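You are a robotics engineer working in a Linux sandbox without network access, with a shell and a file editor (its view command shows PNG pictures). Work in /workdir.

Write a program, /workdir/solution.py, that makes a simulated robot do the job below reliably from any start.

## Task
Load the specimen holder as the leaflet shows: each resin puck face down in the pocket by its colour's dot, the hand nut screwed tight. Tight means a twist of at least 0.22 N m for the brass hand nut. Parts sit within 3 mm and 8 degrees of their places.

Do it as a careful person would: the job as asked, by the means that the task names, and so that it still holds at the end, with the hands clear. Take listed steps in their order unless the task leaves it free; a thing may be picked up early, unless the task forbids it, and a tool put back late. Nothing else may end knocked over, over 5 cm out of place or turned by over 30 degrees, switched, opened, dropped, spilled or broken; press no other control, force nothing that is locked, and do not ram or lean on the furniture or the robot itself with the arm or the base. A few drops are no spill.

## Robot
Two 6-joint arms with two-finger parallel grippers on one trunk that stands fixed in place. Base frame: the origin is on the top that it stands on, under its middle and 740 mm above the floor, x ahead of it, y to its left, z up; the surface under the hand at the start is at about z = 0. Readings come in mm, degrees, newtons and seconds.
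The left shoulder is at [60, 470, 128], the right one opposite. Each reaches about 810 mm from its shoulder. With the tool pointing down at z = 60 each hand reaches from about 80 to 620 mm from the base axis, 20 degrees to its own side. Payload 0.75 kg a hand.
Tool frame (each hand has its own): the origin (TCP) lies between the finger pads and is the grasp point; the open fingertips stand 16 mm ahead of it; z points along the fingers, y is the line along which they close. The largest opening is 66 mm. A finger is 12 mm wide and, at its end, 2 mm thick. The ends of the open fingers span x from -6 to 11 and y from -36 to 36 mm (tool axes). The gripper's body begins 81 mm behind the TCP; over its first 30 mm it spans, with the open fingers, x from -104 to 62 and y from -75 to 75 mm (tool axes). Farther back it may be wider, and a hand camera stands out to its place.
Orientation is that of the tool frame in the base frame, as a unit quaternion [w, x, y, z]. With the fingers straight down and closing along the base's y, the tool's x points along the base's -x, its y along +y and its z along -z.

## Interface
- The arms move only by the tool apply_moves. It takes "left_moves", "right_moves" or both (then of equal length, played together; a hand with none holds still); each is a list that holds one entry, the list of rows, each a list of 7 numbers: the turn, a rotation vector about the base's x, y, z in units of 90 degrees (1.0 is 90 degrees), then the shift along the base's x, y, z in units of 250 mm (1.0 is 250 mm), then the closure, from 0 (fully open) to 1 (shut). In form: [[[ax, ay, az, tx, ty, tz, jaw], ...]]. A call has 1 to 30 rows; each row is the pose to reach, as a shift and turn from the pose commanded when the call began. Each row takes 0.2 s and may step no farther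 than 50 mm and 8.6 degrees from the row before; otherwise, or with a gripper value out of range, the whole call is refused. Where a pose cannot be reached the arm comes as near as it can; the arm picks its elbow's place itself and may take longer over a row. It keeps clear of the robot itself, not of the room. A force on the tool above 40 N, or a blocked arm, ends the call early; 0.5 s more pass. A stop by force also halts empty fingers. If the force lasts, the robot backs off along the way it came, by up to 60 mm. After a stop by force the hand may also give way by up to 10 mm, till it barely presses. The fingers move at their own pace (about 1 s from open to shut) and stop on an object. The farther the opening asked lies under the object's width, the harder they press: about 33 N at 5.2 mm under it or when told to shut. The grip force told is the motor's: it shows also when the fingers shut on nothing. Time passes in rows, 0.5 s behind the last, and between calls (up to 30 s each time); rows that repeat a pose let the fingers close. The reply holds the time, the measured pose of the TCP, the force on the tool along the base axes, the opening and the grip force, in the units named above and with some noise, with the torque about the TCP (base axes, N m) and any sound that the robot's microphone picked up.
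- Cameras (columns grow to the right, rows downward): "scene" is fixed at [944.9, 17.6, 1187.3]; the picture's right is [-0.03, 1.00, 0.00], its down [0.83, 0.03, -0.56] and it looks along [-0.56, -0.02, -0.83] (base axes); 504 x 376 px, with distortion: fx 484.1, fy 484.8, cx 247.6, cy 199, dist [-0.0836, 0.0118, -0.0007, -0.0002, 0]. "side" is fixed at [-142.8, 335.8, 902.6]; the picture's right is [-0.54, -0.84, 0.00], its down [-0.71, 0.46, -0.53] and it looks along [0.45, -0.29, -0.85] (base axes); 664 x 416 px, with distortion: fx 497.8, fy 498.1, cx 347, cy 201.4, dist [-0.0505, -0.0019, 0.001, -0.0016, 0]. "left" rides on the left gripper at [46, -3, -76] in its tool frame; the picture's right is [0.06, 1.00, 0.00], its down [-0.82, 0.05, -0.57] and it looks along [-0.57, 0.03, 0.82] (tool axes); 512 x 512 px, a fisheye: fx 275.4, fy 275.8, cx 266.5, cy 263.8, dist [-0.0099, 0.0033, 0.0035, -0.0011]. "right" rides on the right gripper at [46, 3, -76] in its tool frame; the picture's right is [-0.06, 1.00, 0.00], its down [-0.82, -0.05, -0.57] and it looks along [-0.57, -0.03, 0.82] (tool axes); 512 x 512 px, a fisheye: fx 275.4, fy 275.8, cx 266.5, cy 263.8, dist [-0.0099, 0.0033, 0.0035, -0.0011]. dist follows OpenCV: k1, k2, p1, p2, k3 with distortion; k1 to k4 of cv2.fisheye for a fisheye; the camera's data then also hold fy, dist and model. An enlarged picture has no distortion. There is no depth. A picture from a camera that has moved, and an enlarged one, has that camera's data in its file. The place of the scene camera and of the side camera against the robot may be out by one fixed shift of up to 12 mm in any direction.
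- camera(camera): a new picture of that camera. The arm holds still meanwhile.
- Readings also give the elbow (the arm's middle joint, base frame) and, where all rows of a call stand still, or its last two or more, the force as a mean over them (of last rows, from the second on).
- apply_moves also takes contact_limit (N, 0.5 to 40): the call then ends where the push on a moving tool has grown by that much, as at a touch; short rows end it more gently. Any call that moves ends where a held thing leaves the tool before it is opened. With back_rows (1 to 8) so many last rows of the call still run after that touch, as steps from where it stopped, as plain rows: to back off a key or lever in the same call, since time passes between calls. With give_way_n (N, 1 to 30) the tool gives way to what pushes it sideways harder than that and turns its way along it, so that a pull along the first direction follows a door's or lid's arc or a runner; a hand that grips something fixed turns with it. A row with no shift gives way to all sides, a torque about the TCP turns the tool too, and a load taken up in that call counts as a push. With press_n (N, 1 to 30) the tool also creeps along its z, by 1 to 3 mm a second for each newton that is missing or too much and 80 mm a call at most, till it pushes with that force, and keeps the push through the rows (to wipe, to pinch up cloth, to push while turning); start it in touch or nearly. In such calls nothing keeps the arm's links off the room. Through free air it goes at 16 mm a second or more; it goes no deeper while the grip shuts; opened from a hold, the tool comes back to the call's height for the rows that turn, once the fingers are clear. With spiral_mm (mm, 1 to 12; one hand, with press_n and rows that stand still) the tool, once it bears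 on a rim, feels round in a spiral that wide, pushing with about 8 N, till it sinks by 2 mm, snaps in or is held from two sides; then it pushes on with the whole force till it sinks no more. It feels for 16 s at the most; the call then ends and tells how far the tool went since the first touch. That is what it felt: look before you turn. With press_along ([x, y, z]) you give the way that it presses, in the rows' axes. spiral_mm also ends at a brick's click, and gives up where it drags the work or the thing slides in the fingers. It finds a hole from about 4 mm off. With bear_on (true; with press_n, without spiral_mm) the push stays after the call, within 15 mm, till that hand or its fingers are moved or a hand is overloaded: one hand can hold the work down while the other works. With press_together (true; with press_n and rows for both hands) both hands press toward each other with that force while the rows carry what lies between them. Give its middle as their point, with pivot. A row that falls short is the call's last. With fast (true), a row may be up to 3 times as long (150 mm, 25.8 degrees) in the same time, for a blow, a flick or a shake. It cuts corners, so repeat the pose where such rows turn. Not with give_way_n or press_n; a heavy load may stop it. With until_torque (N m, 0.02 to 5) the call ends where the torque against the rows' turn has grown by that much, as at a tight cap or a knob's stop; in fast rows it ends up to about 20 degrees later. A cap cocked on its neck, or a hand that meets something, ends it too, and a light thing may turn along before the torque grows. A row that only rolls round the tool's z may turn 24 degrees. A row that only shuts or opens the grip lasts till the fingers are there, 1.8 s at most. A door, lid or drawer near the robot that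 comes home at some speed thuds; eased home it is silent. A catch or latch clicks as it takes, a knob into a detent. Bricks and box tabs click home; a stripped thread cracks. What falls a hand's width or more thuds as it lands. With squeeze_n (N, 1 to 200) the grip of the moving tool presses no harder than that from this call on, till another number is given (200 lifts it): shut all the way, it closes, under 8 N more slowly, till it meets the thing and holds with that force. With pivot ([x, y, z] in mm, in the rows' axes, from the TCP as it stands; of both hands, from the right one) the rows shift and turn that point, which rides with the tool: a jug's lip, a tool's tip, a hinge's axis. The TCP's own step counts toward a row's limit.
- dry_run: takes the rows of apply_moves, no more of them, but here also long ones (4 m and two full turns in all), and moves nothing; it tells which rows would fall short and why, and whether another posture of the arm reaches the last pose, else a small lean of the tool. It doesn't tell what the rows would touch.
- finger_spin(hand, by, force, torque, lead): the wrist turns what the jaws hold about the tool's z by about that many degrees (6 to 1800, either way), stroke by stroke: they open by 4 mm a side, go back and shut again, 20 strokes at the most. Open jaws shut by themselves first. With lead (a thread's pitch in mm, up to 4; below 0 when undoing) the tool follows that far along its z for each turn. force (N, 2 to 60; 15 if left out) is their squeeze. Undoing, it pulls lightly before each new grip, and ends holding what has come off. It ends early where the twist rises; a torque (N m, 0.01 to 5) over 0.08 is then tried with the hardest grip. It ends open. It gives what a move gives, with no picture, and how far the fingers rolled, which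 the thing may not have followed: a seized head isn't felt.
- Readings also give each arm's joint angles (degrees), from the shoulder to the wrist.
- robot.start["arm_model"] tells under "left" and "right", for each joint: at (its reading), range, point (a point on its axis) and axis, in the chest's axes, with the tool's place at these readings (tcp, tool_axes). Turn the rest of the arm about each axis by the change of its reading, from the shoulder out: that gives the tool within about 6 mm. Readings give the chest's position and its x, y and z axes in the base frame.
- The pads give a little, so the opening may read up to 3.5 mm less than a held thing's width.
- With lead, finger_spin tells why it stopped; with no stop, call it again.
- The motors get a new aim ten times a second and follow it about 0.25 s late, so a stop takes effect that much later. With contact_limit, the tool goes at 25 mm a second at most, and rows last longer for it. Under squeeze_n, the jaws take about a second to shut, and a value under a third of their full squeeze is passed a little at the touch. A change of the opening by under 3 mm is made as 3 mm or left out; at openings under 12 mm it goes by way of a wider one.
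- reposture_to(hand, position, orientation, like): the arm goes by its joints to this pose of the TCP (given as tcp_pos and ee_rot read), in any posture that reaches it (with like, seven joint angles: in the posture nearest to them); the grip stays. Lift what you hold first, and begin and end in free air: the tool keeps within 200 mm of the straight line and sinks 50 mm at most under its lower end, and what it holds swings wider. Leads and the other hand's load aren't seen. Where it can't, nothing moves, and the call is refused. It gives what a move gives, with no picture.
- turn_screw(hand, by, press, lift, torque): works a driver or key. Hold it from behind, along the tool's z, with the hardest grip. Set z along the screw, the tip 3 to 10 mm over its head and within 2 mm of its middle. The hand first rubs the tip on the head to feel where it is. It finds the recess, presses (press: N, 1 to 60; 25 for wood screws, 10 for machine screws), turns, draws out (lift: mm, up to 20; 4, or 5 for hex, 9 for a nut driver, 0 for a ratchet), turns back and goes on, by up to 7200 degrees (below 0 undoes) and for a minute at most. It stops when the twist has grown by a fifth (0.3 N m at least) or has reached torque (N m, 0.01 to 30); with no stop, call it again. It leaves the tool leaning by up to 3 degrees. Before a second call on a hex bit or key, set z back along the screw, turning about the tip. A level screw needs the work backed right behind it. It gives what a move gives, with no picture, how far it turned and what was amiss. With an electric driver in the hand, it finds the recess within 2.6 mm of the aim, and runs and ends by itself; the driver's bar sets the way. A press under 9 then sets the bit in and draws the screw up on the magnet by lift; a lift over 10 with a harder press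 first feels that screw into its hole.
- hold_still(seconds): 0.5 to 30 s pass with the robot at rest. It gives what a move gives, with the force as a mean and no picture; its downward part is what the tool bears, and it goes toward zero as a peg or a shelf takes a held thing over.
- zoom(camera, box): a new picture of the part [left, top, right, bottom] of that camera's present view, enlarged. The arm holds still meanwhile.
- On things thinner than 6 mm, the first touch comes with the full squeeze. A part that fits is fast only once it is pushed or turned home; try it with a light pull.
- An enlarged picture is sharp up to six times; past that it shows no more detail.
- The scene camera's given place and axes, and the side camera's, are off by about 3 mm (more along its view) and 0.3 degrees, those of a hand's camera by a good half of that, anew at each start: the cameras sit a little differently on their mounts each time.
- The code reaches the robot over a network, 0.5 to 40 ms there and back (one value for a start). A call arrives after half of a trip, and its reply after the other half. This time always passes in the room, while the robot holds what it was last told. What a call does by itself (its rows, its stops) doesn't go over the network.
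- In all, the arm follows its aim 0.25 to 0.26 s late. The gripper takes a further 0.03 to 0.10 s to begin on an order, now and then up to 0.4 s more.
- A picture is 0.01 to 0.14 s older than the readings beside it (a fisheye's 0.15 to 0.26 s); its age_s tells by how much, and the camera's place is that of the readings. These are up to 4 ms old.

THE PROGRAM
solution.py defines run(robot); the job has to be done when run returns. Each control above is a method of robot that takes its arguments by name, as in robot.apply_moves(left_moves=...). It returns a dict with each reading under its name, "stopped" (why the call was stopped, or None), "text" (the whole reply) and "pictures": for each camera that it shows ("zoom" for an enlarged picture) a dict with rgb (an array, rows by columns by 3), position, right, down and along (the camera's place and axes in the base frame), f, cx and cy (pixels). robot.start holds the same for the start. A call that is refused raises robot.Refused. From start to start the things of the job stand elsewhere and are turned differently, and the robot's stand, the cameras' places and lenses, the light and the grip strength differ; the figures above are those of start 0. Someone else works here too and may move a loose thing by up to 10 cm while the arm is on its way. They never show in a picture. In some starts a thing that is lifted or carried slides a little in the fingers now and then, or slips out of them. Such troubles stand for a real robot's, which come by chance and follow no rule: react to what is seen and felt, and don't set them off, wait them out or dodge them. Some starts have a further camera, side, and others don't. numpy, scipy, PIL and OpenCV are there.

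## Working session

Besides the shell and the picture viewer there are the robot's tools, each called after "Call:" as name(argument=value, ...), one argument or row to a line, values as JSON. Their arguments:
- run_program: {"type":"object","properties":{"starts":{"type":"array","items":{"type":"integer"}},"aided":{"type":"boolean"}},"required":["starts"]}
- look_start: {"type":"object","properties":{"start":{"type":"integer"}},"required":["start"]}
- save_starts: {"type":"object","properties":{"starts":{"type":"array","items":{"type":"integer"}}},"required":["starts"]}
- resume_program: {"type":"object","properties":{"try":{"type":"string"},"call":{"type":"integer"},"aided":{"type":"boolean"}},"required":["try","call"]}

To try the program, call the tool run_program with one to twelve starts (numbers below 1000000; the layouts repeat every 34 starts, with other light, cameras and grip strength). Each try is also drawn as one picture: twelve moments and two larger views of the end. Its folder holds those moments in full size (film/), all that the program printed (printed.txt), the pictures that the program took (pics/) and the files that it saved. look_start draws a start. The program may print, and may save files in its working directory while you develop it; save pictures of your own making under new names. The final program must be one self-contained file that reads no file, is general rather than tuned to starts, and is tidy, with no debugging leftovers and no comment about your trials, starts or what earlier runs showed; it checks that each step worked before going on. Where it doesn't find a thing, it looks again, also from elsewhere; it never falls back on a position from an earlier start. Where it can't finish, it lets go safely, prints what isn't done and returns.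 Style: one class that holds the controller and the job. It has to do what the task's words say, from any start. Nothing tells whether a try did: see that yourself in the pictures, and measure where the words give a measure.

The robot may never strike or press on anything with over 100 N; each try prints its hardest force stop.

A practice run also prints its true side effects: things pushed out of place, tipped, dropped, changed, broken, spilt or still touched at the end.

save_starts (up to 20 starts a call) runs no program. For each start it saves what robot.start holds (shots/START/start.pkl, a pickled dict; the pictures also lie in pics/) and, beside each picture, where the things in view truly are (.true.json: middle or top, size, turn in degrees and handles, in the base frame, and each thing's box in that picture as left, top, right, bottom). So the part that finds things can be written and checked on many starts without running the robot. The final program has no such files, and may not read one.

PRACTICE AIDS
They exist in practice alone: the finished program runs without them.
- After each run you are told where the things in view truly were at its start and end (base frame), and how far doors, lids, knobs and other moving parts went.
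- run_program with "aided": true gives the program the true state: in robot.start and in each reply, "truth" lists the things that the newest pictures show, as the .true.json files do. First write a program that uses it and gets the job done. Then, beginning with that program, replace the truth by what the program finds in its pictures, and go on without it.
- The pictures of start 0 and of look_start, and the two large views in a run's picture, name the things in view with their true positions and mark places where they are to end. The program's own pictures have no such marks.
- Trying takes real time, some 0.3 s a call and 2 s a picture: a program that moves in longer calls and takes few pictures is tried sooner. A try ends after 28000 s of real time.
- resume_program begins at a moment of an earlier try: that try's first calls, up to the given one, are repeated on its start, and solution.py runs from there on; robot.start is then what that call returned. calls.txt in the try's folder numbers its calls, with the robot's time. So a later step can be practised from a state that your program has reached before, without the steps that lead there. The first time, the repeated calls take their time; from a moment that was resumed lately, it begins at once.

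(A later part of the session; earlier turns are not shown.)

```bash
cd /workdir; cat src/g_plan.py
```

```text
    # -------------------------------------------------------------- planning

    def goals(self, name):
        """The poses in which a part counts as loaded."""
        kind, disc = kind_of(name), self.things["disc"].pose
        if kind == "disc":
            return (self.things["base"].pose @ shift(z=BASE_TOP))[None]
        if kind == "puck":
            return (disc @ shift(*POCKETS[self.pockets[name]]))[None]
        if kind == "plate":
            return disc @ shift(z=PUCK_HEIGHT) @ turn("z", np.array([0, 120, 240]))
        if kind == "nut":
            return (disc @ shift(z=PUCK_HEIGHT + PLATE_HEIGHT))[None]
        holes = disc @ shift(*PIN_HOLES.T, DISC_TOP - SPIGOT)
        others = [self.things[pin].pose[:3, 3] for pin in PINS if pin in self.seated and pin != name]
        return np.array([hole for hole in holes if all(norm(hole[:3, 3] - other) > 20 for other in others)])

    def on_holder(self, pose):
        return norm(pose[:2, 3] - self.things["base"].pose[:2, 3]) < 150

    def turned_goals(self, name):
        goals = self.goals(name)
        return goals if name in LARGE else (goals[:, None] @ AROUND).reshape(-1, 4, 4)

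    def grips(self, name, final):
        """Tool poses in a part's frame, each with its cost and the width between the fingers, cheapest first.

        The fingers close across the part's axis. To get a small part out of a tight place they may
        also close on its ends. A tool that leans back shows the camera too little of a part's tilt.
        """
        way, length = HANDLING[kind_of(name)], form_of(name).cloud[:, 2].max()
        limit = way.lean if final or name in LARGE else 180
        leans = [lean for lean in range(-limit, limit + 1, 5) if lean % 10 == 0 or name in SMALL]
        seats = [(0.3 * rank + final * ((lean / 20) ** 2 + 4 * (name in SMALL) * ramp(lean, -3, -15)), way.width,
                  about @ shift(z=height) @ turn("y", -lean))
                 for (rank, height), lean, about in product(enumerate(way.heights), leans,
                                                            AROUND if name in LARGE else AROUND[:1])]
        if name in SMALL and not final:
            seats += [(5 + abs(aside), length, shift(z=length / 2) @ turn("x", side) @ turn("y", 90) @ shift(aside))
                      for side, aside in product((90, -90), (0, 2.5, -2.5))]
        grips = [Record(cost=cost + 0.4 * (depth - 10), width=width, pose=reaching(seat, depth))
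                 for (cost, width, seat), depth in product(seats, way.depths)]
        return sorted(grips, key=lambda grip: grip.cost)

    def stance(self, hand, width, tools, hover, but=(), extra=0.0, bound=200.0):
        """The cheapest of the tool poses that the arm can come down to, with the opening for it."""
        cost = extra + (lean_of(tools) / 35) ** 2
        index = np.flatnonzero((lean_of(tools) < 62) & (cost < bound))
        if not len(index):
            return None
        low, high = self.joints_for(hand, shift(z=np.array([[0], [hover]])) @ tools[index])
        cost = cost[index] + np.maximum(strain(hand, low), strain(hand, high))
        cost[abs(low - high).max(1) > 40] = np.inf
        order = np.argsort(cost)[:min(24, (cost < bound).sum())]
        if not len(order):
            return None
        openings = width + 2 * GAPS
        costs = cost[order] + [self.crowding(hand, tools[index[order]], opening, but) for opening in openings]
        gap, best = np.unravel_index(np.argmin(costs), costs.shape)
        if costs[gap, best] >= bound:
            return None
        chosen = index[order[best]]
        return Record(index=chosen, tool=tools[chosen], opening=openings[gap], cost=costs[gap, best])

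    def hover_over(self, name):
        """How far above its goal a part hangs clear of the whole holder."""
        foot = self.goals(name)[0][2, 3] - self.things["base"].pose[2, 3]
        return max(STUD_TOP + 18 - foot, HANDLING[kind_of(name)].entry + 26)

    def best_move(self, name, final, places, hover, extra=0.0):
        """The cheapest way for one hand to take a part to one of the places."""
        pose = self.things[name].pose
        if name not in LARGE:
            pose = spun_like(pose, turn("z", bearing(pose[:3, 2])) @ turn("y", tilt_of(pose)))
        picks = pose[None] if name in LARGE else pose @ AROUND
        best, bound = None, 200.0
        for grip, hand in product(self.grips(name, final), HANDS):
            if grip.cost >= bound:
                break
            pick = self.stance(hand, grip.width, picks @ grip.pose, HOVER, bound=bound - grip.cost)
            place = pick and self.stance(hand, grip.width, places @ grip.pose, hover, [name], extra,
                                         bound - grip.cost - pick.cost)
            if place:
                bound = grip.cost + pick.cost + place.cost
                best = Record(hand=hand, grip=grip, pick=pick, place=place, final=final, cost=bound)
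        return best

    def spots(self, name):
        """A few free places on the table or a board, each with its cost."""
        thing = self.things[name]
        grid = np.vstack([level_grid((160, -460), (460, 461), z, 20).reshape(-1, 3) for z in (0, BOARD_TOP)])
        radius = thing.form.solids[0].radius
        free = self.room(grid + [0, 0, 45], [name, *HANDS]) > 44.5
        for ring in np.arange(radius + 25, 20, -45):
            free &= self.room(grid[:, None] + rim(ring, 25)[::4], [name, *HANDS]).min(1) > 24.5
        footing = rim(min(radius + 12, 45), -3)[::4]
        free &= (grid[:, 2] == 0) | (self.room(grid[:, None] + footing, [name]).max(1) < 0)
        grid = grid[free]
        reach = np.array([norm(grid[:, :2] - SHOULDER[hand][:2], axis=1) for hand in HANDS])
        onward = np.array([norm(self.goals(name)[0][:2, 3] - SHOULDER[hand][:2]) for hand in HANDS])
        cost = (abs(reach - 380) / 100 + 8 * ramp(reach, 480, 560) + 10 * ramp(onward, 550, 640)[:, None]).min(0)
        cost += norm(grid - thing.pose[:3, 3], axis=1) / 200 + 4 * ramp(grid[:, 0], 240, 160)
        found = []
        for index in np.argsort(cost):
            if len(found) < 6 and all(norm(grid[index] - spot) > 85 for spot, _ in found):
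                found.append((grid[index], cost[index]))
        return found

    def onward(self, name, pose):
        """The cost of what is left to do with a part that rests so; one that lies has to be taken from its top."""
        way, slant = HANDLING[kind_of(name)], tilt_of(pose)
        if abs(slant - 90) > 45:
            return slant * (0.1 if slant < 45 else 0.8)
        seats = turn("z", np.array([0, 0, 180, 180])) @ shift(z=way.heights[0]) @ turn("y", np.array([55, -55] * 2))
        tools = pose @ reaching(seats, way.depths[-1])
        stances = [self.stance(hand, way.width, tools, HOVER, [name, *HANDS]) for hand in HANDS]
        return 60 + min([50] + [stance.cost for stance in stances if stance])

    def rests(self, name):
        """Poses to set a part down in, or back, and their costs."""
        lies = np.concatenate([AROUND @ resting(form_of(name), slant) for slant in HANDLING[kind_of(name)].slants])
        rests = [(pose, cost + self.onward(name, pose))
                 for spot, cost in self.spots(name) for pose in shift(*spot) @ lies]
        if hand := self.holder_of(name):
            source = self.arms[hand].source
            rests += [(pose, 160.0 * (name in SMALL or self.on_holder(source))) for pose in source @ AROUND]
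        if not rests:
            raise Setback("there is no free place to set it down")
        return map(np.array, zip(*rests))

    def plan(self, name):
        """Take a part straight to its goal if one hand can, else set it down better.

        A nut on its edge is always laid flat first, where it shows plainly which side is up. A plate
        that has fallen on the holder is taken off first, so that the pucks and pins can be checked.
        """
        pose = self.things[name].pose
        detour = name == "nut" and tilt_of(pose) > 70 or name == "plate" and self.on_holder(pose)
        move = not detour and self.best_move(name, True, self.turned_goals(name), self.hover_over(name))
        if not move:
            places, costs = self.rests(name)
            move = self.best_move(name, False, places, HOVER, costs)
        if not move:
            raise Setback("neither hand can get at it")
        return move
```

```bash
cd /workdir; cat src/h_job.py
```

```text
    # -------------------------------------------------------------- keeping track of things

    def survey(self):
        """Look over the bench with both hands, calibrate the arms and find all the things."""
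        for hand in HANDS:
            self.resync(hand)
        for _ in range(3):
            views = self.scan()
            if self.find_holder_parts(views):
                self.set_white(views)
                self.pockets = self.read_dots(views)
                self.find_loose_things(views)
                return
            for name in LARGE:
                self.things.pop(name, None)
        raise Setback("the levelling plate, the disc and the pressure plate are not all to be seen")

    def find_holder_parts(self, views):
        """Find the large parts and calibrate the arms by them; tells whether that went well."""
        sightings = []
        for view in views:
            new = [found for name in LARGE if (found := self.sight(name, view, True))]
            if new:
                sightings += new
                self.calibrate(sightings)
        if any(name not in self.things for name in LARGE):
            return False
        for name in LARGE:
            self.resolve_turn(name, views)
        sightings = [found for view, name in product(views, LARGE) if (found := self.sight(name, view, False))]
        counts = Counter(key for found in sightings for key in (found.name, found.view.hand))
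        if min(counts[name] for name in LARGE) < 2 or min(counts[hand] for hand in HANDS) < 5:
            return False
        self.calibrate(sightings)
        return True

    def find_loose_things(self, views):
        """Bring the places of the boards, the leaflet and the small parts not yet loaded up to date."""
        self.find_boards(views)
        self.find_leaflet(views)
        for name in SMALL:
            if name in self.things and name not in self.seated:
                if self.examine(name, [self.things[name].pose], views).merit < 0.55:
                    del self.things[name]
        for area, name in product((BENCH, SURROUNDINGS), SMALL):
            if name not in self.things and (found := self.find_small(name, views, area)).merit > 0.35:
                self.add(name, kind_of(name), found.pose)

    def review(self):
        """Look over the bench anew, as things may have been moved or dropped."""
        views = self.scan()
        for name in LARGE:
            if (name == self.anchor() or name not in self.seated) and not self.track(name, views):
                self.find_large(name, views, BENCH)
        self.find_loose_things(views)

    def middle(self, name):
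        thing = self.things[name]
        return carry(thing.pose, [thing.form.middle])[0]

    def nearer_hand(self, point):
        return min(HANDS, key=lambda hand: norm(point - SHOULDER[hand]))

    def shift_thing(self, name, pose):
        """Give a thing a new pose; what is loaded moves with the holder."""
        change = pose @ inv(self.things[name].pose)
        for other in self.seated if name in self.seated else [name]:
            self.things[other].pose = change @ self.things[other].pose

    def anchor(self):
        """The uppermost large part of the holder."""
        return [name for name in self.seated if name in LARGE][-1]

    def track(self, name, views):
        """Refit a large part; tells whether the views show it about where it was."""
        thing = self.things[name]
        if name in self.seated:
            pose, spread = levelled(thing.pose, thing.pose[2, 3]), [3, 3, 1, 0.3, 0.3, 2]
        else:
            pose, spread = thing.pose, [3, 3, 2, 1.5, 1.5, 2]
        starts = shift(*np.vstack([np.zeros(3), 3 * np.eye(3), -3 * np.eye(3)]).T) @ pose
        fits = (self.fit(name, thing.form, start, views, spread, (5, 4, 3, 2, 1.5, 1)) for start in starts)
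        found = best_of(fits, 0.7)
        if found.quality > 0.55:
            self.shift_thing(name, found.pose)
        return found.quality > 0.55

    def look_over(self, name):
        """Two pictures of the whole of a large part."""
        hand = self.nearer_hand(self.middle(name))
        self.park(OTHER[hand])
        views = list(self.look(hand, self.middle(name), 110, aim=WIDER))
        if not self.track(name, views):
            raise Setback(f"the {name} is no longer where it was")
        return views

    def locate(self, name):
        """Look closely at a part to find just how it lies; gives the pictures."""
        if name not in self.things:
            raise Setback("it is not to be seen")
        if name in LARGE:
            return self.look_over(name)
        thing, centre = self.things[name], self.middle(name)
        hand = self.nearer_hand(centre)
        self.park(OTHER[hand])
        views = []
        for view in self.look(hand, centre, 50, 4):
            views.append(view)
            if len(views) >= (2 if tilt_of(thing.pose) < 10 else 3):
                found = self.find_small(name, views, centre[:2] + np.array([[-25], [25]]))
                if found.merit > (0.5 if len(views) == 4 else 0.65):
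                    thing.pose = found.pose
                    return views
        raise Setback("it is no longer where it was")

    def refit(self, name, pose, views, spread, lean):
        """Fit a part that is within about the spread and the lean of the pose."""
        spreads = [spread] * 3 + [lean, lean, lean if name in LARGE else 0.01]
        return self.fit(name, form_of(name), pose, views, spreads, (4, 3, 2, 1.5, 1, 0.8), 0.3)

    # -------------------------------------------------------------- taking and putting

    def holder_of(self, name):
        return next((hand for hand, arm in self.arms.items() if arm.held == name), None)

    def has_grip(self, hand):
        return -5 < self.reading[hand + "_opening"] - self.arms[hand].width < 2

    def shut_on(self, hand, width):
        self.arms[hand].width = width
        self.set_fingers(hand, 0)
        if not self.has_grip(hand):
            raise Setback("the fingers did not close on it as they should")

    def pick(self, name, move):
        hand, arm, thing = move.hand, self.arms[move.hand], self.things[name]
        self.park(OTHER[hand])
        self.set_fingers(hand, FULL_OPENING)
        self.travel(hand, shift(z=HOVER) @ move.pick.tool)
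        view = self.picture(hand, self.middle(name), thing.form.solids[0].radius + 25)
        found = self.refit(name, thing.pose, [view], 1.0, 0.5)
        moved = found.pose[:3, 3] - thing.pose[:3, 3]
        if found.quality < 0.5 or norm(moved) > 6:
            raise Setback("it is no longer where it was")
        thing.pose = found.pose
        self.set_fingers(hand, move.pick.opening)
        if self.lower(hand, shift(*moved) @ move.pick.tool, entry=15) > 3.5:
            raise Setback("the fingers did not get down beside it")
        self.shut_on(hand, move.grip.width)
        if name in SMALL:
            thing.pose = spun_like(thing.pose, self.tool(hand) @ inv(move.grip.pose))
        arm.held, arm.source, arm.grip = name, thing.pose, inv(self.tool(hand)) @ thing.pose
        arm.grip[1, 3] -= (arm.grip @ move.grip.pose)[1, 3]
        on_stud = norm(thing.pose[:2, 3] - self.things["base"].pose[:2, 3]) < 10
        self.rise(hand, STUD_TOP + 20 - thing.pose[2, 3] if on_stud else HOVER)
        if not self.has_grip(hand):
            raise Setback("it slipped out of the fingers")

    def let_go(self, hand, opening):
        self.arms[hand].held = None
        self.set_fingers(hand, opening)
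        self.rise(hand, HOVER)

    def set_down(self, hand):
        """Put what a hand holds on a free place, as upright as the grip allows."""
        arm = self.arms[hand]
        self.park(OTHER[hand])
        places, costs = self.rests(arm.held)
        stance = self.stance(hand, arm.width, places @ inv(arm.grip), HOVER, [arm.held], costs)
        if not stance:
            raise Setback("the hand cannot set it down")
        self.travel(hand, shift(z=HOVER) @ stance.tool)
        self.lower(hand, shift(z=-2) @ stance.tool, entry=18, guided=True)
        self.let_go(hand, stance.opening)

    def fit_held(self, hand, views):
        """Fit the part in a hand, which may have slid down or swung in the fingers, though that is less likely."""
        arm, name, tips = self.arms[hand], self.arms[hand].held, np.array([0, 0, FINGER[0, 0] - 4])

        def fit_from(swung, sunk):
            start = shift(z=-sunk) @ twisted(self.tool(hand), np.array([0, 0, 0, 0, swung, 0]), tips) @ arm.grip
            if name in SMALL:
                found = self.refit(name, start, views, 2.0, 3.0)
            else:
                found = self.fit(name, form_of(name), start, views, [6, 6, 6, 6, 6, 4],
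                                 (10, 8, 6, 5, 4, 3, 2, 1.5, 1, 0.8), 1.5)
            found.quality -= 0.007 * abs(swung) + 0.005 * sunk
            return found

        return best_of(starmap(fit_from, product((0, -10, 10, -20, 20), (0, 4, 8))), 0.65)

    def gauge(self, hand, name):
        """Measure the part in the hand and the holder in the same pictures; false if the holder has moved.

        A large part blinds the camera of its own hand, so the other hand watches it.
        """
        arm, anchor = self.arms[hand], self.anchor()
        watcher = OTHER[hand] if name in LARGE else hand
        if name in LARGE:
            views = list(self.look(watcher, (self.middle(name) + self.middle(anchor)) / 2, 135, aim=AFAR))
        else:
            views = [self.picture(hand, self.middle(name) - [0, 0, 10], 65)]
        if not self.has_grip(hand):
            raise Setback("it slipped out of the fingers")
        found = self.fit_held(hand, views)
        if found.quality < 0.42:
            raise Setback("it does not sit in the fingers as it should")
        arm.grip, self.things[name].pose = inv(self.tool(hand)) @ found.pose, found.pose
        for view, drift in zip(views, found.drifts):
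            view.drift = drift
        if self.track(anchor, views):
            return True
        centre = self.middle(anchor)
        views = list(self.look(watcher, centre, np.inf, aim=AFAR))
        if not (views and self.find_large(anchor, views, centre[:2] + np.array([[-130], [130]]))):
            raise Setback("the holder is not to be seen")
        return False

    def line_up(self, hand, name):
        """Bring the held part over its goal; gives the stance that puts it in."""
        arm, hover = self.arms[hand], self.hover_over(name)
        for _ in range(4):
            self.park(OTHER[hand])
            stance = self.stance(hand, arm.width, self.turned_goals(name) @ inv(arm.grip), hover)
            if not stance:
                break
            self.travel(hand, shift(z=hover) @ stance.tool)
            if self.gauge(hand, name):
                stance.tool = self.turned_goals(name)[stance.index] @ inv(arm.grip)
                miss = self.miss(hand, stance.tool)
                if norm(miss[:2]) < 10 and norm(miss[3:]) < 7:
                    return stance
        raise Setback("the hand cannot bring it over its place")

    def insert(self, hand, name):
        arm, entry = self.arms[hand], HANDLING[kind_of(name)].entry
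        stance = self.line_up(hand, name)
        for _ in range(3):
            if name not in LARGE:
                self.lower(hand, shift(z=entry + 12) @ self.turned_goals(name)[stance.index] @ inv(arm.grip))
                if not self.gauge(hand, name):
                    break
            height = self.lower(hand, self.turned_goals(name)[stance.index] @ inv(arm.grip), entry, guided=True)
            if height < 3 + THREAD * (name == "nut"):
                return self.let_go(hand, stance.opening)
            self.rise(hand, entry + 24 - height)
            if name in LARGE and not self.gauge(hand, name):
                break
        raise Setback("it does not go in")

    # -------------------------------------------------------------- the nut

    def tighten(self, hand):
        """Turn on in small steps till the twist is full or the fingers slip; gives the greatest twist."""
        arm, peak = self.arms[hand], 0.0
        for _ in range(14):
            self.roll(hand, inverse(hand, arm.command)[5] + 3, 1)
            twist = self.reading[hand + "_wrist_torque"][2]
            peak = max(peak, twist)
            if peak > FULL_TWIST or peak > max(TIGHT, twist + 0.06):
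                break
        self.roll(hand, inverse(hand, arm.command)[5] - 1.5, 1)
        return peak

    def screw_down(self):
        """Run the nut down the stud, stroke by stroke, till it is tight; gives the hand that did it.

        Fingers that slip short of the full twist take two more grips.
        """
        nut, seat, width = self.things["nut"], self.goals("nut")[0], HANDLING["nut"].width
        hand, peaks = self.nearer_hand(seat[:3, 3]), [0.0]
        self.park(OTHER[hand])
        self.set_fingers(hand, width + 15)
        target = levelled(seat, nut.pose[2, 3]) @ SCREW_GRIP
        target = target @ turn("z", -STROKE - self.joints_for(hand, target)[5])
        self.travel(hand, shift(z=28) @ target)
        self.lower(hand, target, entry=15)
        for _ in range(int((THREAD + 7) / PITCH * 180 / STROKE)):
            self.shut_on(hand, width)
            if self.roll(hand, STROKE, 9.5, until_torque=STROKE_STOP):
                peaks.append(self.tighten(hand))
            else:
                target[:2, 3] = (target[:2, 3] + self.tool(hand)[:2, 3]) / 2
            if max(peaks) > FULL_TWIST or sum(peak > TIGHT for peak in peaks) == 3:
                break
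            nut.pose[2, 3] = max(nut.pose[2, 3] - PITCH * STROKE / 180, seat[2, 3])
            target[2, 3] = nut.pose[2, 3] + SCREW_GRIP[2, 3]
            self.set_fingers(hand, width + 15)
            self.roll(hand, -STROKE, 23)
            for _ in range(3):
                miss = self.miss(hand, target)
                if norm(miss[:2]) < 1.5 and abs(miss[2]) < 3:
                    break
                self.nudge(hand, 0.5 * miss)
        self.set_fingers(hand, FULL_OPENING)
        self.resync(hand)
        self.rise(hand, HOVER)
        if max(peaks) < TIGHT:
            raise Setback("it does not get tight")
        return hand

    # -------------------------------------------------------------- the job

    def height_in_place(self, name, views, height=0.0):
        """How far above its goal the views show a part; infinite unless it stands straight over it."""
        top = shift(z=form_of(name).cloud[:, 2].max())

        def offsets(pose):
            return to_twist(inv(self.goals(name) @ top) @ pose @ top) * [1, 1, 1, 1, 1, name in LARGE]

        nearest = np.argmin(norm(offsets(self.things[name].pose)[:, [0, 1, 5]], axis=1))
        if norm(offsets(self.things[name].pose)[nearest, :2]) > 10:
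            return np.inf
        self.track(self.anchor(), views)
        found = self.refit(name, shift(z=height) @ self.goals(name)[nearest], views, 2.0, 3.0)
        off = offsets(found.pose)[nearest]
        if (found.quality < 0.55 or norm(off[:2]) > 2.8 or norm(off[3:]) > 5
                or name in PUCKS and self.face_evidence(name, found.pose, views) < 0):
            return np.inf
        self.things[name].pose = shift(z=off[2] * (abs(off[2]) > 2.5)) @ self.goals(name)[nearest]
        return off[2]

    def confirm(self, name, views):
        """Count a part as loaded if the views show it in its place; the nut is screwed down first.

        Tells whether the part needs no more carrying.
        """
        if name == "nut":
            height = np.clip(self.things[name].pose[2, 3] - self.goals(name)[0][2, 3], 0, THREAD)
            if self.height_in_place(name, views, height) > THREAD + 4:
                return False
            views = [self.picture(self.screw_down(), self.goals(name)[0][:3, 3], 90)]
        if abs(self.height_in_place(name, views)) < 2.5:
            self.seated.append(name)
        return name in self.seated or name == "nut"

    def inspect(self):
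        """Check all pucks and pins before they are covered; what is amiss counts as loose again."""
        views = self.look_over("disc")
        for name in PUCKS + PINS:
            self.seated.remove(name)
            self.confirm(name, views)
        return all(name in self.seated for name in PUCKS + PINS)

    def work_on(self, name):
        """Take a part one step on: into its place, or into a posture from which it can go there."""
        hand = self.holder_of(name)
        if not hand:
            if name == "plate" and not self.on_holder(self.things[name].pose) and not self.inspect():
                return
            if self.confirm(name, self.locate(name)):
                return
            move = self.plan(name)
            hand = move.hand
            self.pick(name, move)
            if not move.final:
                return self.set_down(hand)
        self.insert(hand, name)
        self.park(OTHER[hand])
        self.set_fingers(hand, FULL_OPENING)
        self.confirm(name, [self.picture(hand, self.middle(name), 130 if name in LARGE else 70)])

    def withdraw(self):
        """Get both hands up from among the things; fingers that hold nothing open first."""
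        for hand, arm in self.arms.items():
            if arm.held and not self.has_grip(hand):
                arm.held = None
            if not arm.held and arm.closure == 1:
                self.set_fingers(hand, self.reading[hand + "_opening"] + 10)
            lowest = carry(self.tool(hand), hand_points(FULL_OPENING))[:, 2].min()
            if arm.held:
                lowest = min(lowest, carry(self.things[arm.held].pose, form_of(arm.held).cloud)[:, 2].min())
            if lowest < STUD_TOP + 10:
                self.rise(hand, STUD_TOP + 20 - lowest)

    def recover(self, name, again):
        """After a setback: try once more with the same grip, else put the part down and look anew."""
        self.withdraw()
        if self.holder_of(name) and again:
            self.set_down(self.holder_of(name))
        if not self.holder_of(name):
            self.review()

    def next_part(self):
        """What is in a hand, else of the first unfinished step the part least tried and most awry."""
        for stage in STAGES:
            if loose := [name for name in stage if name not in self.seated]:
                return min(loose, key=lambda name: (not self.holder_of(name), self.turns[name] // 2,
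                                                    -tilt_of(self.things[name].pose) if name in self.things else 1))

    def load(self):
        self.survey()
        while (name := self.next_part()) and self.turns[name] < TURNS_AT_A_PART:
            again = bool(self.holder_of(name))
            try:
                self.work_on(name)
            except (Setback, ValueError) as setback:
                print(f"{name}: {setback}")
                with suppress(Setback, ValueError):
                    self.recover(name, again)
            self.turns[name] += 1

    def finish(self):
        """Put down what is still held, clear the hands and tell what is not done."""
        for hand, arm in self.arms.items():
            with suppress(Setback):
                self.withdraw()
                if arm.held:
                    self.set_down(hand)
                self.park(hand)
        missing = [name for stage in STAGES for name in stage if name not in self.seated]
        print("Not done: " + ", ".join(missing) if missing else "The holder is loaded and the nut is tight.")


def run(robot):
    loader = Loader(robot)
    try:
        loader.load()
    except Setback as setback:
        print(f"Stopped: {setback}")
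    finally:
        loader.finish()
```

```bash
cd /workdir; cat src/e_fit.py src/e_gind.py
```

```text
    # -------------------------------------------------------------- fitting shapes to pictures

    def hidden(self, points, eye, but):
        """Which points the known things, but for the named ones, hide from the eye."""
        hidden = np.zeros(len(points), bool)
        for name, thing in self.things.items():
            if name not in but:
                back = inv(thing.pose)
                hidden |= behind(thing.form.solids, carry(back, points), carry(back, [eye])[0], thing.margin)
        return hidden

    def measure(self, name, form, pose, view, reach):
        """Offsets in mm from the shape's visible edges to the edges in one view."""
        eye = self.eye(view)
        seen = inv(eye) @ pose
        origin = inv(seen)[:3, 3]
        edges = edges_of(form, origin)
        total = len(edges)
        pixels, normals = project_edges(view, seen, edges)
        keep = is_clear(view, pixels) & ~self.hidden(carry(pose, edges[:, :3]), eye[:3, 3], (name, view.hand, "trunk"))
        if keep.sum() < 8:
            return None
        points, pixels, normals = edges[keep, :3], pixels[keep], normals[keep]
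        scale = view.focal[0] / np.median(norm(points - origin, axis=1))
        offsets, strength = probe(view, pixels, normals, max(2.0, reach * scale))
        return Record(offsets=offsets / scale, trust=strength ** 2 / (strength ** 2 + 0.05 ** 2),
                      slopes=pixel_slopes(view, seen, points, normals, form.middle) / scale,
                      noise=np.hypot(0.5 / scale, form.roughness), reach=max(2.0 / scale, reach),
                      share=len(points) / total)

    def fit(self, name, form, pose, views, spread, reaches, slack=0.5):
        """Pull a pose onto the edges in the views.

        The spread tells how far each part of the pose may be off, and the slack how far each
        view's own place may be. Gives the pose, the share of edges that agree, how much of
        the shape was in sight and by how much each view's place has drifted.
        """
        weights = np.r_[spread, np.full(3 * len(views), slack)] ** -2.0
        state = np.zeros(len(weights))
        for reach in reaches:
            now = twisted(pose, state[:6], form.middle)
            seen = [(k, self.measure(name, form, now @ shift(*state[6 + 3 * k:9 + 3 * k]), view, reach))
                    for k, view in enumerate(views)]
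            seen = [(k, edges) for k, edges in seen if edges]
            if not seen:
                return Record(pose=pose, quality=0.0, share=0.0)
            slopes = np.vstack([np.hstack([e.slopes, np.kron(np.eye(len(views))[k], e.slopes[:, :3])])
                                for k, e in seen])
            offsets = np.concatenate([e.offsets for _, e in seen])
            trust = np.concatenate([e.trust for _, e in seen])
            noise, span, worth = np.vstack([np.tile([e.noise, e.reach, 30 * e.share / len(e.offsets)],
                                                    (len(e.offsets), 1)) for _, e in seen]).T
            step = np.zeros(len(state))
            for width in (span / 2, span / 3, span / 4, span / 4):
                weight = worth * trust / noise ** 2 / (1 + ((offsets - slopes @ step) / width) ** 2) ** 2
                information = (slopes.T * weight) @ slopes
                step = np.linalg.solve(information + np.diag(weights),
                                       (slopes.T * weight) @ offsets - weights * state)
            state += step
        agree = trust * (abs(offsets - slopes @ step) < 1.8 * noise)
        return Record(pose=twisted(pose, state[:6], form.middle), quality=np.average(agree, weights=worth),
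                      share=sum(e.share for _, e in seen), information=information[:6, :6],
                      drifts=-state[6:].reshape(-1, 3) @ now[:3, :3].T)

    def plan_view(self, view, grid, steep=0.55):
        """Tones of the grid's points in a view, and which of them it shows steeply from above."""
        eye = self.eye(view)
        pixels = to_pixels(view, carry(inv(eye), grid))
        shown = is_clear(view, pixels) & (unit(eye[:3, 3] - grid)[..., 2] > steep)
        return tone_of(sample(view.rgb, pixels)) - self.arms[view.hand].white, shown

    def match_level(self, form, views, area, foot, yaws, sizes=(1,), count=1, apart=40):
        """Likely poses of a large flat thing that has its middle within the area."""
        body, cell = form.solids[0], 2.0
        edges = np.vstack([trace(rim(body.radius, body.high, half=body.half), form.step),
                           form.above[abs(form.above[:, 2] - body.high) < 1]])
        border = body.radius + norm(body.half) + 10
        grid = level_grid(area[0] - border, area[1] + border, foot + body.high, cell)
        plans = [self.plan_view(view, grid) for view in views]
        field = sum(line_field(*plan) for plan in plans) / np.maximum(sum(c for _, c in plans), 1)[..., None]
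        field = cv2.GaussianBlur(np.float32(field), (0, 0), 1.3)
        best, turned = np.full(grid.shape[:2], -1.0), np.zeros(grid.shape[:2])
        for yaw in yaws:
            for size in sizes:
                pattern = stencil(edges, yaw, cell / size)
                half = len(pattern) // 2
                score = cv2.matchTemplate(np.pad(field, [(half, half)] * 2 + [(0, 0)]), pattern, cv2.TM_CCORR)
                turned[score > best] = yaw
                best = np.maximum(best, score)
        best[((grid[..., :2] < area[0]) | (grid[..., :2] > area[1])).any(-1)] = -1
        return [shift(*grid[at][:2], foot) @ turn("z", turned[at]) for at in peaks_of(best, count, apart / cell)]

    # -------------------------------------------------------------- calibration

    def sight(self, name, view, search):
        """A large part's pose in one camera's frame, however wrong that camera's place is."""
        form = SHAPES[name]
        if name not in self.things:
            guesses = self.match_level(form, [view], BENCH + [[80, 100], [-80, -100]], LARGE[name],
                                       np.arange(0, form.period, 5), (0.94, 1, 1.06), count=2)
        elif search:
            pose = self.things[name].pose
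            guesses = self.match_level(form, [view], pose[:2, 3] + np.array([[-55], [55]]), LARGE[name],
                                       yaw_of(pose) + np.arange(-8, 9, 4), (0.95, 1, 1.05))
        else:
            guesses = [self.things[name].pose]
        reaches = (8, 8, 6, 5, 4, 3, 2, 1.5, 1) if search else (4, 3, 2, 1.5, 1)
        fits = [self.fit(name, form, guess, [view], [20, 20, 20, 6, 6, 6], reaches, 0.01) for guess in guesses]
        best = max(fits, key=lambda fit: fit.quality * min(fit.share, 0.7))
        steep = unit(self.eye(view)[:3, 3] - best.pose[:3, 3])[2] > 0.65
        if best.quality < 0.6 or best.share < 0.6 or tilt_of(best.pose) > 12 or not steep:
            return None
        if name not in self.things:
            self.add(name, name, shift(*best.pose[:2, 3], LARGE[name]) @ turn("z", yaw_of(best.pose)))
        spread = inv(best.information + 1e-3 * np.eye(6)) + np.diag([0.3, 0.3, 0.3, 0.15, 0.15, 0.1]) ** 2
        return Record(name=name, view=view, seen=inv(self.eye(view)) @ best.pose,
                      whiten=np.linalg.cholesky(inv(spread)).T)

    def calibrate(self, sightings):
        """Find the arms' errors and the large parts' places that explain all the sightings."""
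        sightings = sorted(sightings, key=lambda s: s.view.hand)
        names = sorted({s.name for s in sightings})
        joints = [np.reshape([s.view.joints for s in sightings if s.view.hand == hand], (-1, 6)) for hand in HANDS]
        which = [names.index(s.name) for s in sightings]
        middles = np.array([shift(*SHAPES[s.name].middle) for s in sightings])
        periods = np.array([SHAPES[s.name].period for s in sightings])
        seen, whiten = np.array([s.seen for s in sightings]), np.array([s.whiten for s in sightings])

        def residuals(values):
            errors, places = np.split(values.copy(), [2 * len(ERROR_SPREAD)])
            errors, (x, y, z, yaw) = errors.reshape(2, -1), places.reshape(-1, 4).T
            poses = shift(x, y, z) @ turn("z", yaw)
            for name, pose in zip(names, poses):
                self.things[name].pose = pose
            for hand, error in zip(HANDS, errors):
                self.arms[hand].error = error
            found = np.concatenate([self.true_pose(hand, q) @ self.camera_seat(hand)
                                    for hand, q in zip(HANDS, joints)]) @ seen
            apart = yaw_of(found) - yaw[which]
            alike = poses[which] @ turn("z", apart - wrap(apart, periods))
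            miss = np.einsum("kij,kj->ki", whiten, to_twist(inv(found @ middles) @ alike @ middles))
            miss /= (1 + (miss ** 2).sum(1, keepdims=True) / 16) ** 0.4
            return np.r_[(errors / ERROR_SPREAD).ravel(), miss.ravel(),
                         np.arcsinh(5 * (z - [LARGE[name] for name in names]))]

        start = np.concatenate([self.arms[hand].error for hand in HANDS]
                               + [np.r_[self.things[n].pose[:3, 3], yaw_of(self.things[n].pose)] for n in names])
        residuals(least_squares(residuals, start, method="lm", ftol=1e-3, max_nfev=8 * len(start)).x)

    def add(self, name, kind, pose):
        self.things[name] = Record(form=SHAPES[kind], pose=pose, margin=3 if kind == "hand" else -0.5)

    # -------------------------------------------------------------- finding things

    def resolve_turn(self, name, views):
        """Of the turns in which a large part looks nearly alike, take the one that fits best."""
        thing = self.things[name]

        def agreement(pose):
            seen = [self.measure(name, thing.form, pose, view, 1.5) for view in self.facing(views, pose[:3, 3])]
            return sum((e.trust * (abs(e.offsets) < 1.8 * e.noise) - 0.5).sum() for e in seen if e)

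        thing.pose = max(thing.pose @ turn("z", np.arange(0, 360, thing.form.period)), key=agreement)

    def facing(self, views, point):
        """The views that show a point from above."""
        return [view for view in views if self.plan_view(view, point[None], 0.45)[1][0]]

    def set_white(self, views):
        """Take the table's tone as each camera's white."""
        grid = level_grid(*BENCH, 0, 12)
        for hand, arm in self.arms.items():
            plans = [self.plan_view(view, grid) for view in views if view.hand == hand]
            tones = np.vstack([tone[shown] for tone, shown in plans])
            arm.white = arm.white + np.median(tones[tones[:, 0] >= np.median(tones[:, 0])], axis=0)

    def mean_over(self, views, points, value, steep=0.55):
        """A function of the points' tones, averaged over the views that show them."""
        total = count = 0
        for view in views:
            tone, shown = self.plan_view(view, points, steep)
            total, count = total + value(tone) * shown, count + shown
        return np.float32(total / (count + 0.05))

    def find_boards(self, views):
        form = SHAPES["board"]
        for hand, side in SIDE.items():
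            area = np.sort([[220, 100 * side], [440, 380 * side]], axis=0)
            own = [view for view in views if view.hand == hand]
            guess, = self.match_level(form, own, area, 0, np.arange(0, 180, 4))
            found = self.fit(None, form, guess, own, [5, 5, 0.01, 0.01, 0.01, 3], (5, 3, 2, 1.5))
            self.add(hand + " board", "board", found.pose)

    def find_leaflet(self, views):
        """The leaflet stands where its print comes out sharpest when all views are laid on it."""
        cell, best = 4, (0, None)
        grid = level_grid((15, -440), (135, 440), 0, cell)
        window = ramp(abs(np.arange(-220, 221, cell)), 220, 180)
        for x in range(450, 551, 10):
            for yaw in (-4, 0, 4):
                plane = shift(x) @ turn("z", yaw) @ turn("y", -60)
                mosaic = self.mean_over(views, carry(plane, grid), lambda tone: tone[..., 0], -1)
                sharp = np.convolve((np.diff(mosaic, axis=1) ** 2).sum(1), window, "same")
                if sharp.max() > best[0]:
                    best = sharp.max(), plane @ shift(y=grid[np.argmax(sharp), 0, 1])
        self.add("leaflet", "leaflet", best[1])

    def read_dots(self, views):
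        """Each puck's pocket, by the dots on the disc."""
        dots = carry(self.things["disc"].pose, np.column_stack([DOTS, np.full(len(DOTS), DISC_TOP)]))
        patches = dots[:, None] + rim(1.5, 0)[::8]
        suits = [self.mean_over(views, patches, lambda tone: likeness(tone, colour)).mean(1) for colour in COLOURS]
        return dict(zip(PUCKS, linear_sum_assignment(np.array(suits), maximize=True)[1]))

    def room(self, points, but):
        """How far the points are from all known things but the named ones; below zero is inside."""
        flat = points.reshape(-1, 3)
        room = np.full(len(flat), 50.0)
        for name, thing in self.things.items():
            if name not in but:
                near = norm(flat - thing.pose[:3, 3], axis=1) < thing.form.reach + 50
                room[near] = np.minimum(room[near], distance(thing.form, carry(inv(thing.pose), flat[near])))
        return room.reshape(points.shape[:-1])

    def tint(self, name, points, views):
        """How much the views show a part's colour at the points."""
        return self.mean_over(views, points, lambda tone: likeness(tone, colour_of(name)), 0.45)

    def seeds(self, name, views, area):
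        """Places in the area where the views agree on a blob of a part's colour, likeliest first."""
        cell = 3
        grid = np.array([level_grid(area[0] - 30, area[1] + 30, z, cell) for z in (6, 16, 26, 36, 48, 60, 72)])
        radius = form_of(name).solids[0].radius / cell
        blobs = np.array([blob_map(level, radius) for level in self.tint(name, grid, views)])
        blobs[((grid[..., :2] < area[0]) | (grid[..., :2] > area[1])).any(-1)] = 0
        likely = blobs > 0.03
        blobs[likely] *= self.room(grid[likely], [name]) > 4
        best, level = blobs.max(0), blobs.argmax(0)
        best *= best == cv2.dilate(best, np.ones((5, 5), np.uint8))
        return [grid[level[at]][at] for at in peaks_of(best, 6, 14 / cell) if best[at] > max(0.03, 0.4 * best.max())]

    def postures(self, name, seed, views):
        """Poses of a part near the seed that fill its colour's blob, a few for each slant."""
        form, cell, half = form_of(name), 6.0 if name in LARGE else 2.0, 20
        cube = np.stack(np.meshgrid(*[np.arange(-half, half + 1)] * 3, indexing="ij"), -1)
        filled = self.tint(name, seed + cell * cube, views).ravel()
        strides = np.array([(2 * half + 1) ** 2, 2 * half + 1, 1])
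        moves = cube[half - 4:half + 5, half - 4:half + 5, half - 5:half + 6].reshape(-1, 3)
        linings = lining(form, -cell), lining(form, 1.5 * cell)
        poses = []
        for slant, span, count in POSTURES[kind_of(name)]:
            turns = turn("z", np.arange(0, span, 15)) @ turn("y", slant) @ shift(*-form.middle)
            cells = [(np.rint(carry(turns, points) / cell).astype(int) + half) @ strides for points in linings]
            score = np.subtract(*[filled[index[..., None] + moves @ strides].mean(1) for index in cells])
            score[carry(turns, form.cloud)[..., 2].min(1)[:, None] + seed[2] + cell * moves[:, 2] < -2] = -1
            for part in np.array_split(np.arange(len(turns)), count):
                which, move = np.unravel_index(np.argmax(score[part]), score[part].shape)
                poses.append(shift(*seed + cell * moves[move]) @ turns[part[which]])
        return poses

    def guesses(self, name, views, area):
        """Sets of poses that a small part may have: where it was or goes, on a blob of its colour, under a ring."""
        form = form_of(name)
        if name in self.things:
            yield [self.things[name].pose]
        if self.turns[name]:
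            for goal in self.goals(name):
                if ((area[0] < goal[:2, 3]) & (goal[:2, 3] < area[1])).all():
                    yield shift(z=THREAD * np.array([0, 0.5, 1])) @ goal
        for seed in self.seeds(name, views, area):
            if facing := self.facing(views, seed):
                yield self.postures(name, seed, facing)
        for foot in (0, BOARD_TOP) if name not in PINS else ():
            for pose in self.match_level(form, views, area, foot, [0], count=12, apart=15):
                if self.merit(name, Record(pose=pose, quality=1.0, share=2.0), views) > 0.3:
                    yield [pose]

    def tones_on(self, name, pose, points, views):
        """Tones of points on a part's surface in each view, and which of them show there."""
        tones, shown = map(np.array, zip(*[self.plan_view(view, carry(pose, points), -1) for view in views]))
        for row, view in zip(shown, views):
            eye = self.eye(view)[:3, 3]
            row &= ~behind(form_of(name).solids, points, carry(inv(pose), [eye])[0], -0.7)
            row &= ~self.hidden(carry(pose, points), eye, (name, view.hand, "trunk"))
        return tones, shown

    def face_evidence(self, name, pose, views):
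        """Above zero where a puck's lower end shows the metal spot, or its upper end shows none."""
        evidence = 0.0
        for z, sense in ((0, 1), (PUCK_HEIGHT, -1)):
            points = np.vstack([rim(3, z)[::4], rim(11, z)[::4]])
            for view, tones, shown in zip(views, *self.tones_on(name, pose, points, views)):
                facing = -sense * unit(carry(inv(pose), [self.eye(view)[:3, 3]])[0] - [0, 0, z])[2]
                spot, ring = (tone[ok] for tone, ok in zip(np.split(tones, 2), np.split(shown, 2)))
                if facing > 0.25 and min(len(spot), len(ring)) > 4:
                    contrast = norm(np.median(spot, axis=0) - np.median(ring, axis=0))
                    evidence += sense * facing ** 2 * (2 * ramp(contrast, 0.04, 0.14) - 1)
        return evidence

    def merit(self, name, found, views):
        """How well a fitted small part agrees with the edges and colours seen and with the other things."""
        def buried(points):
            return np.mean(np.minimum(self.room(points, [name]), points[:, 2]) < -1)

        core = carry(found.pose, lining(form_of(name), -3))
        overlap = buried(core)
        if name == "nut":
            overlap += 0.3 * buried(carry(found.pose, rim(12, 0.7)))
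        if name in PINS:
            tones, shown = self.tones_on(name, found.pose, rim(3.9, 3.5)[::3], views)
            overlap += 0.3 * likeness(tones[shown], "brass").sum() / (shown.sum() + 3)
        tint = self.tint(name, core, views).mean()
        return found.quality * ramp(tint, 0.08, 0.42) * ramp(found.share, 0.4, 1.4) - overlap

    def cover(self, name, pose, views):
        """How much of its colour a small part's silhouette covers, less what else it covers."""
        form, total = form_of(name), 0.0
        coloured = form.solids[:1] if name in PINS else form.solids
        for view in views:
            eye = carry(inv(pose), [self.eye(view)[:3, 3]])[0]
            points = form.middle + level_grid((-27, -27), (28, 28), 0, 1.2).reshape(-1, 3) @ across(eye - form.middle)
            points = carry(pose, points[behind(coloured, 2 * points - eye, eye, 0)])
            tone, shown = self.plan_view(view, points, -1)
            shown &= ~self.hidden(points, self.eye(view)[:3, 3], (name, view.hand, "trunk"))
            total += (likeness(tone[shown], colour_of(name)) - 0.35).sum()
        return total / len(views) / (35 * form.solids[0].radius)

    def examine(self, name, poses, views):
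        """The best fit of a small part that starts from one of the poses, with its merit."""
        form = form_of(name)
        views = self.facing(views, carry(poses[0], [form.middle])[0])
        if len(views) < 2:
            return Record(merit=0.0)
        fits = [Record(pose=pose) for pose in poses]
        if name not in PUCKS:
            fits += [Record(pose=flipped(form, pose)) for pose in poses]
        for keep, spread, reaches in ((4, 4, (4, 3, 2)), (1, 2, (2.5, 2, 1.5, 1, 0.8))):
            fits = [self.fit(name, form, fit.pose, views, spread * np.array([1, 1, 1, 5, 5, 0.01]), reaches, 0.6)
                    for fit in fits]
            for fit in fits:
                fit.merit = self.merit(name, fit, views)
            fits = sorted(fits, key=lambda fit: -fit.merit - 1.5 * self.cover(name, fit.pose, views))[:keep]
        if name in PUCKS and self.face_evidence(name, fits[0].pose, views) < 0:
            fits[0].pose = flipped(form, fits[0].pose)
        return fits[0]

    def find_small(self, name, views, area):
        """The best fit of a small part within the area, with its merit."""
        best = Record(merit=0.0)
        for poses in self.guesses(name, views, area):
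            best = max(best, self.examine(name, poses, views), key=lambda fit: fit.merit)
            if best.merit > 0.72:
                break
        return best

    def find_large(self, name, views, area):
        """Find a large part that has been moved or dropped; tells whether it was seen."""
        thing = self.things[name]
        if name in self.seated:
            feet, yaws, spread = [thing.pose[2, 3]], np.arange(-28, 29, 4), [4, 4, 1, 0.3, 0.3, 3]
        else:
            feet, yaws, spread = range(0, 55, 9), np.arange(0, 60, 5), [6, 6, 6, 6, 6, 3]
        guesses = [guess for foot in feet
                   for guess in self.match_level(thing.form, views, area, foot, yaw_of(thing.pose) + yaws, count=2)]
        if name == "plate" and name not in self.seated:
            guesses += [pose @ turn("z", yaw) for seed in self.seeds(name, views, area)[:1]
                        for pose in self.postures(name, seed, views) for yaw in range(0, 60, 15)]
        fits = [self.fit(name, thing.form, guess, views, spread, (8, 6, 5, 4, 3, 2, 1.5, 1)) for guess in guesses]
        merits = [fit.quality * ramp(fit.share / len(views), 0, 0.2) for fit in fits]
        if max(merits) > 0.55:
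            self.shift_thing(name, fits[np.argmax(merits)].pose)
            if name not in self.seated:
                self.resolve_turn(name, views)
        return max(merits) > 0.55
```

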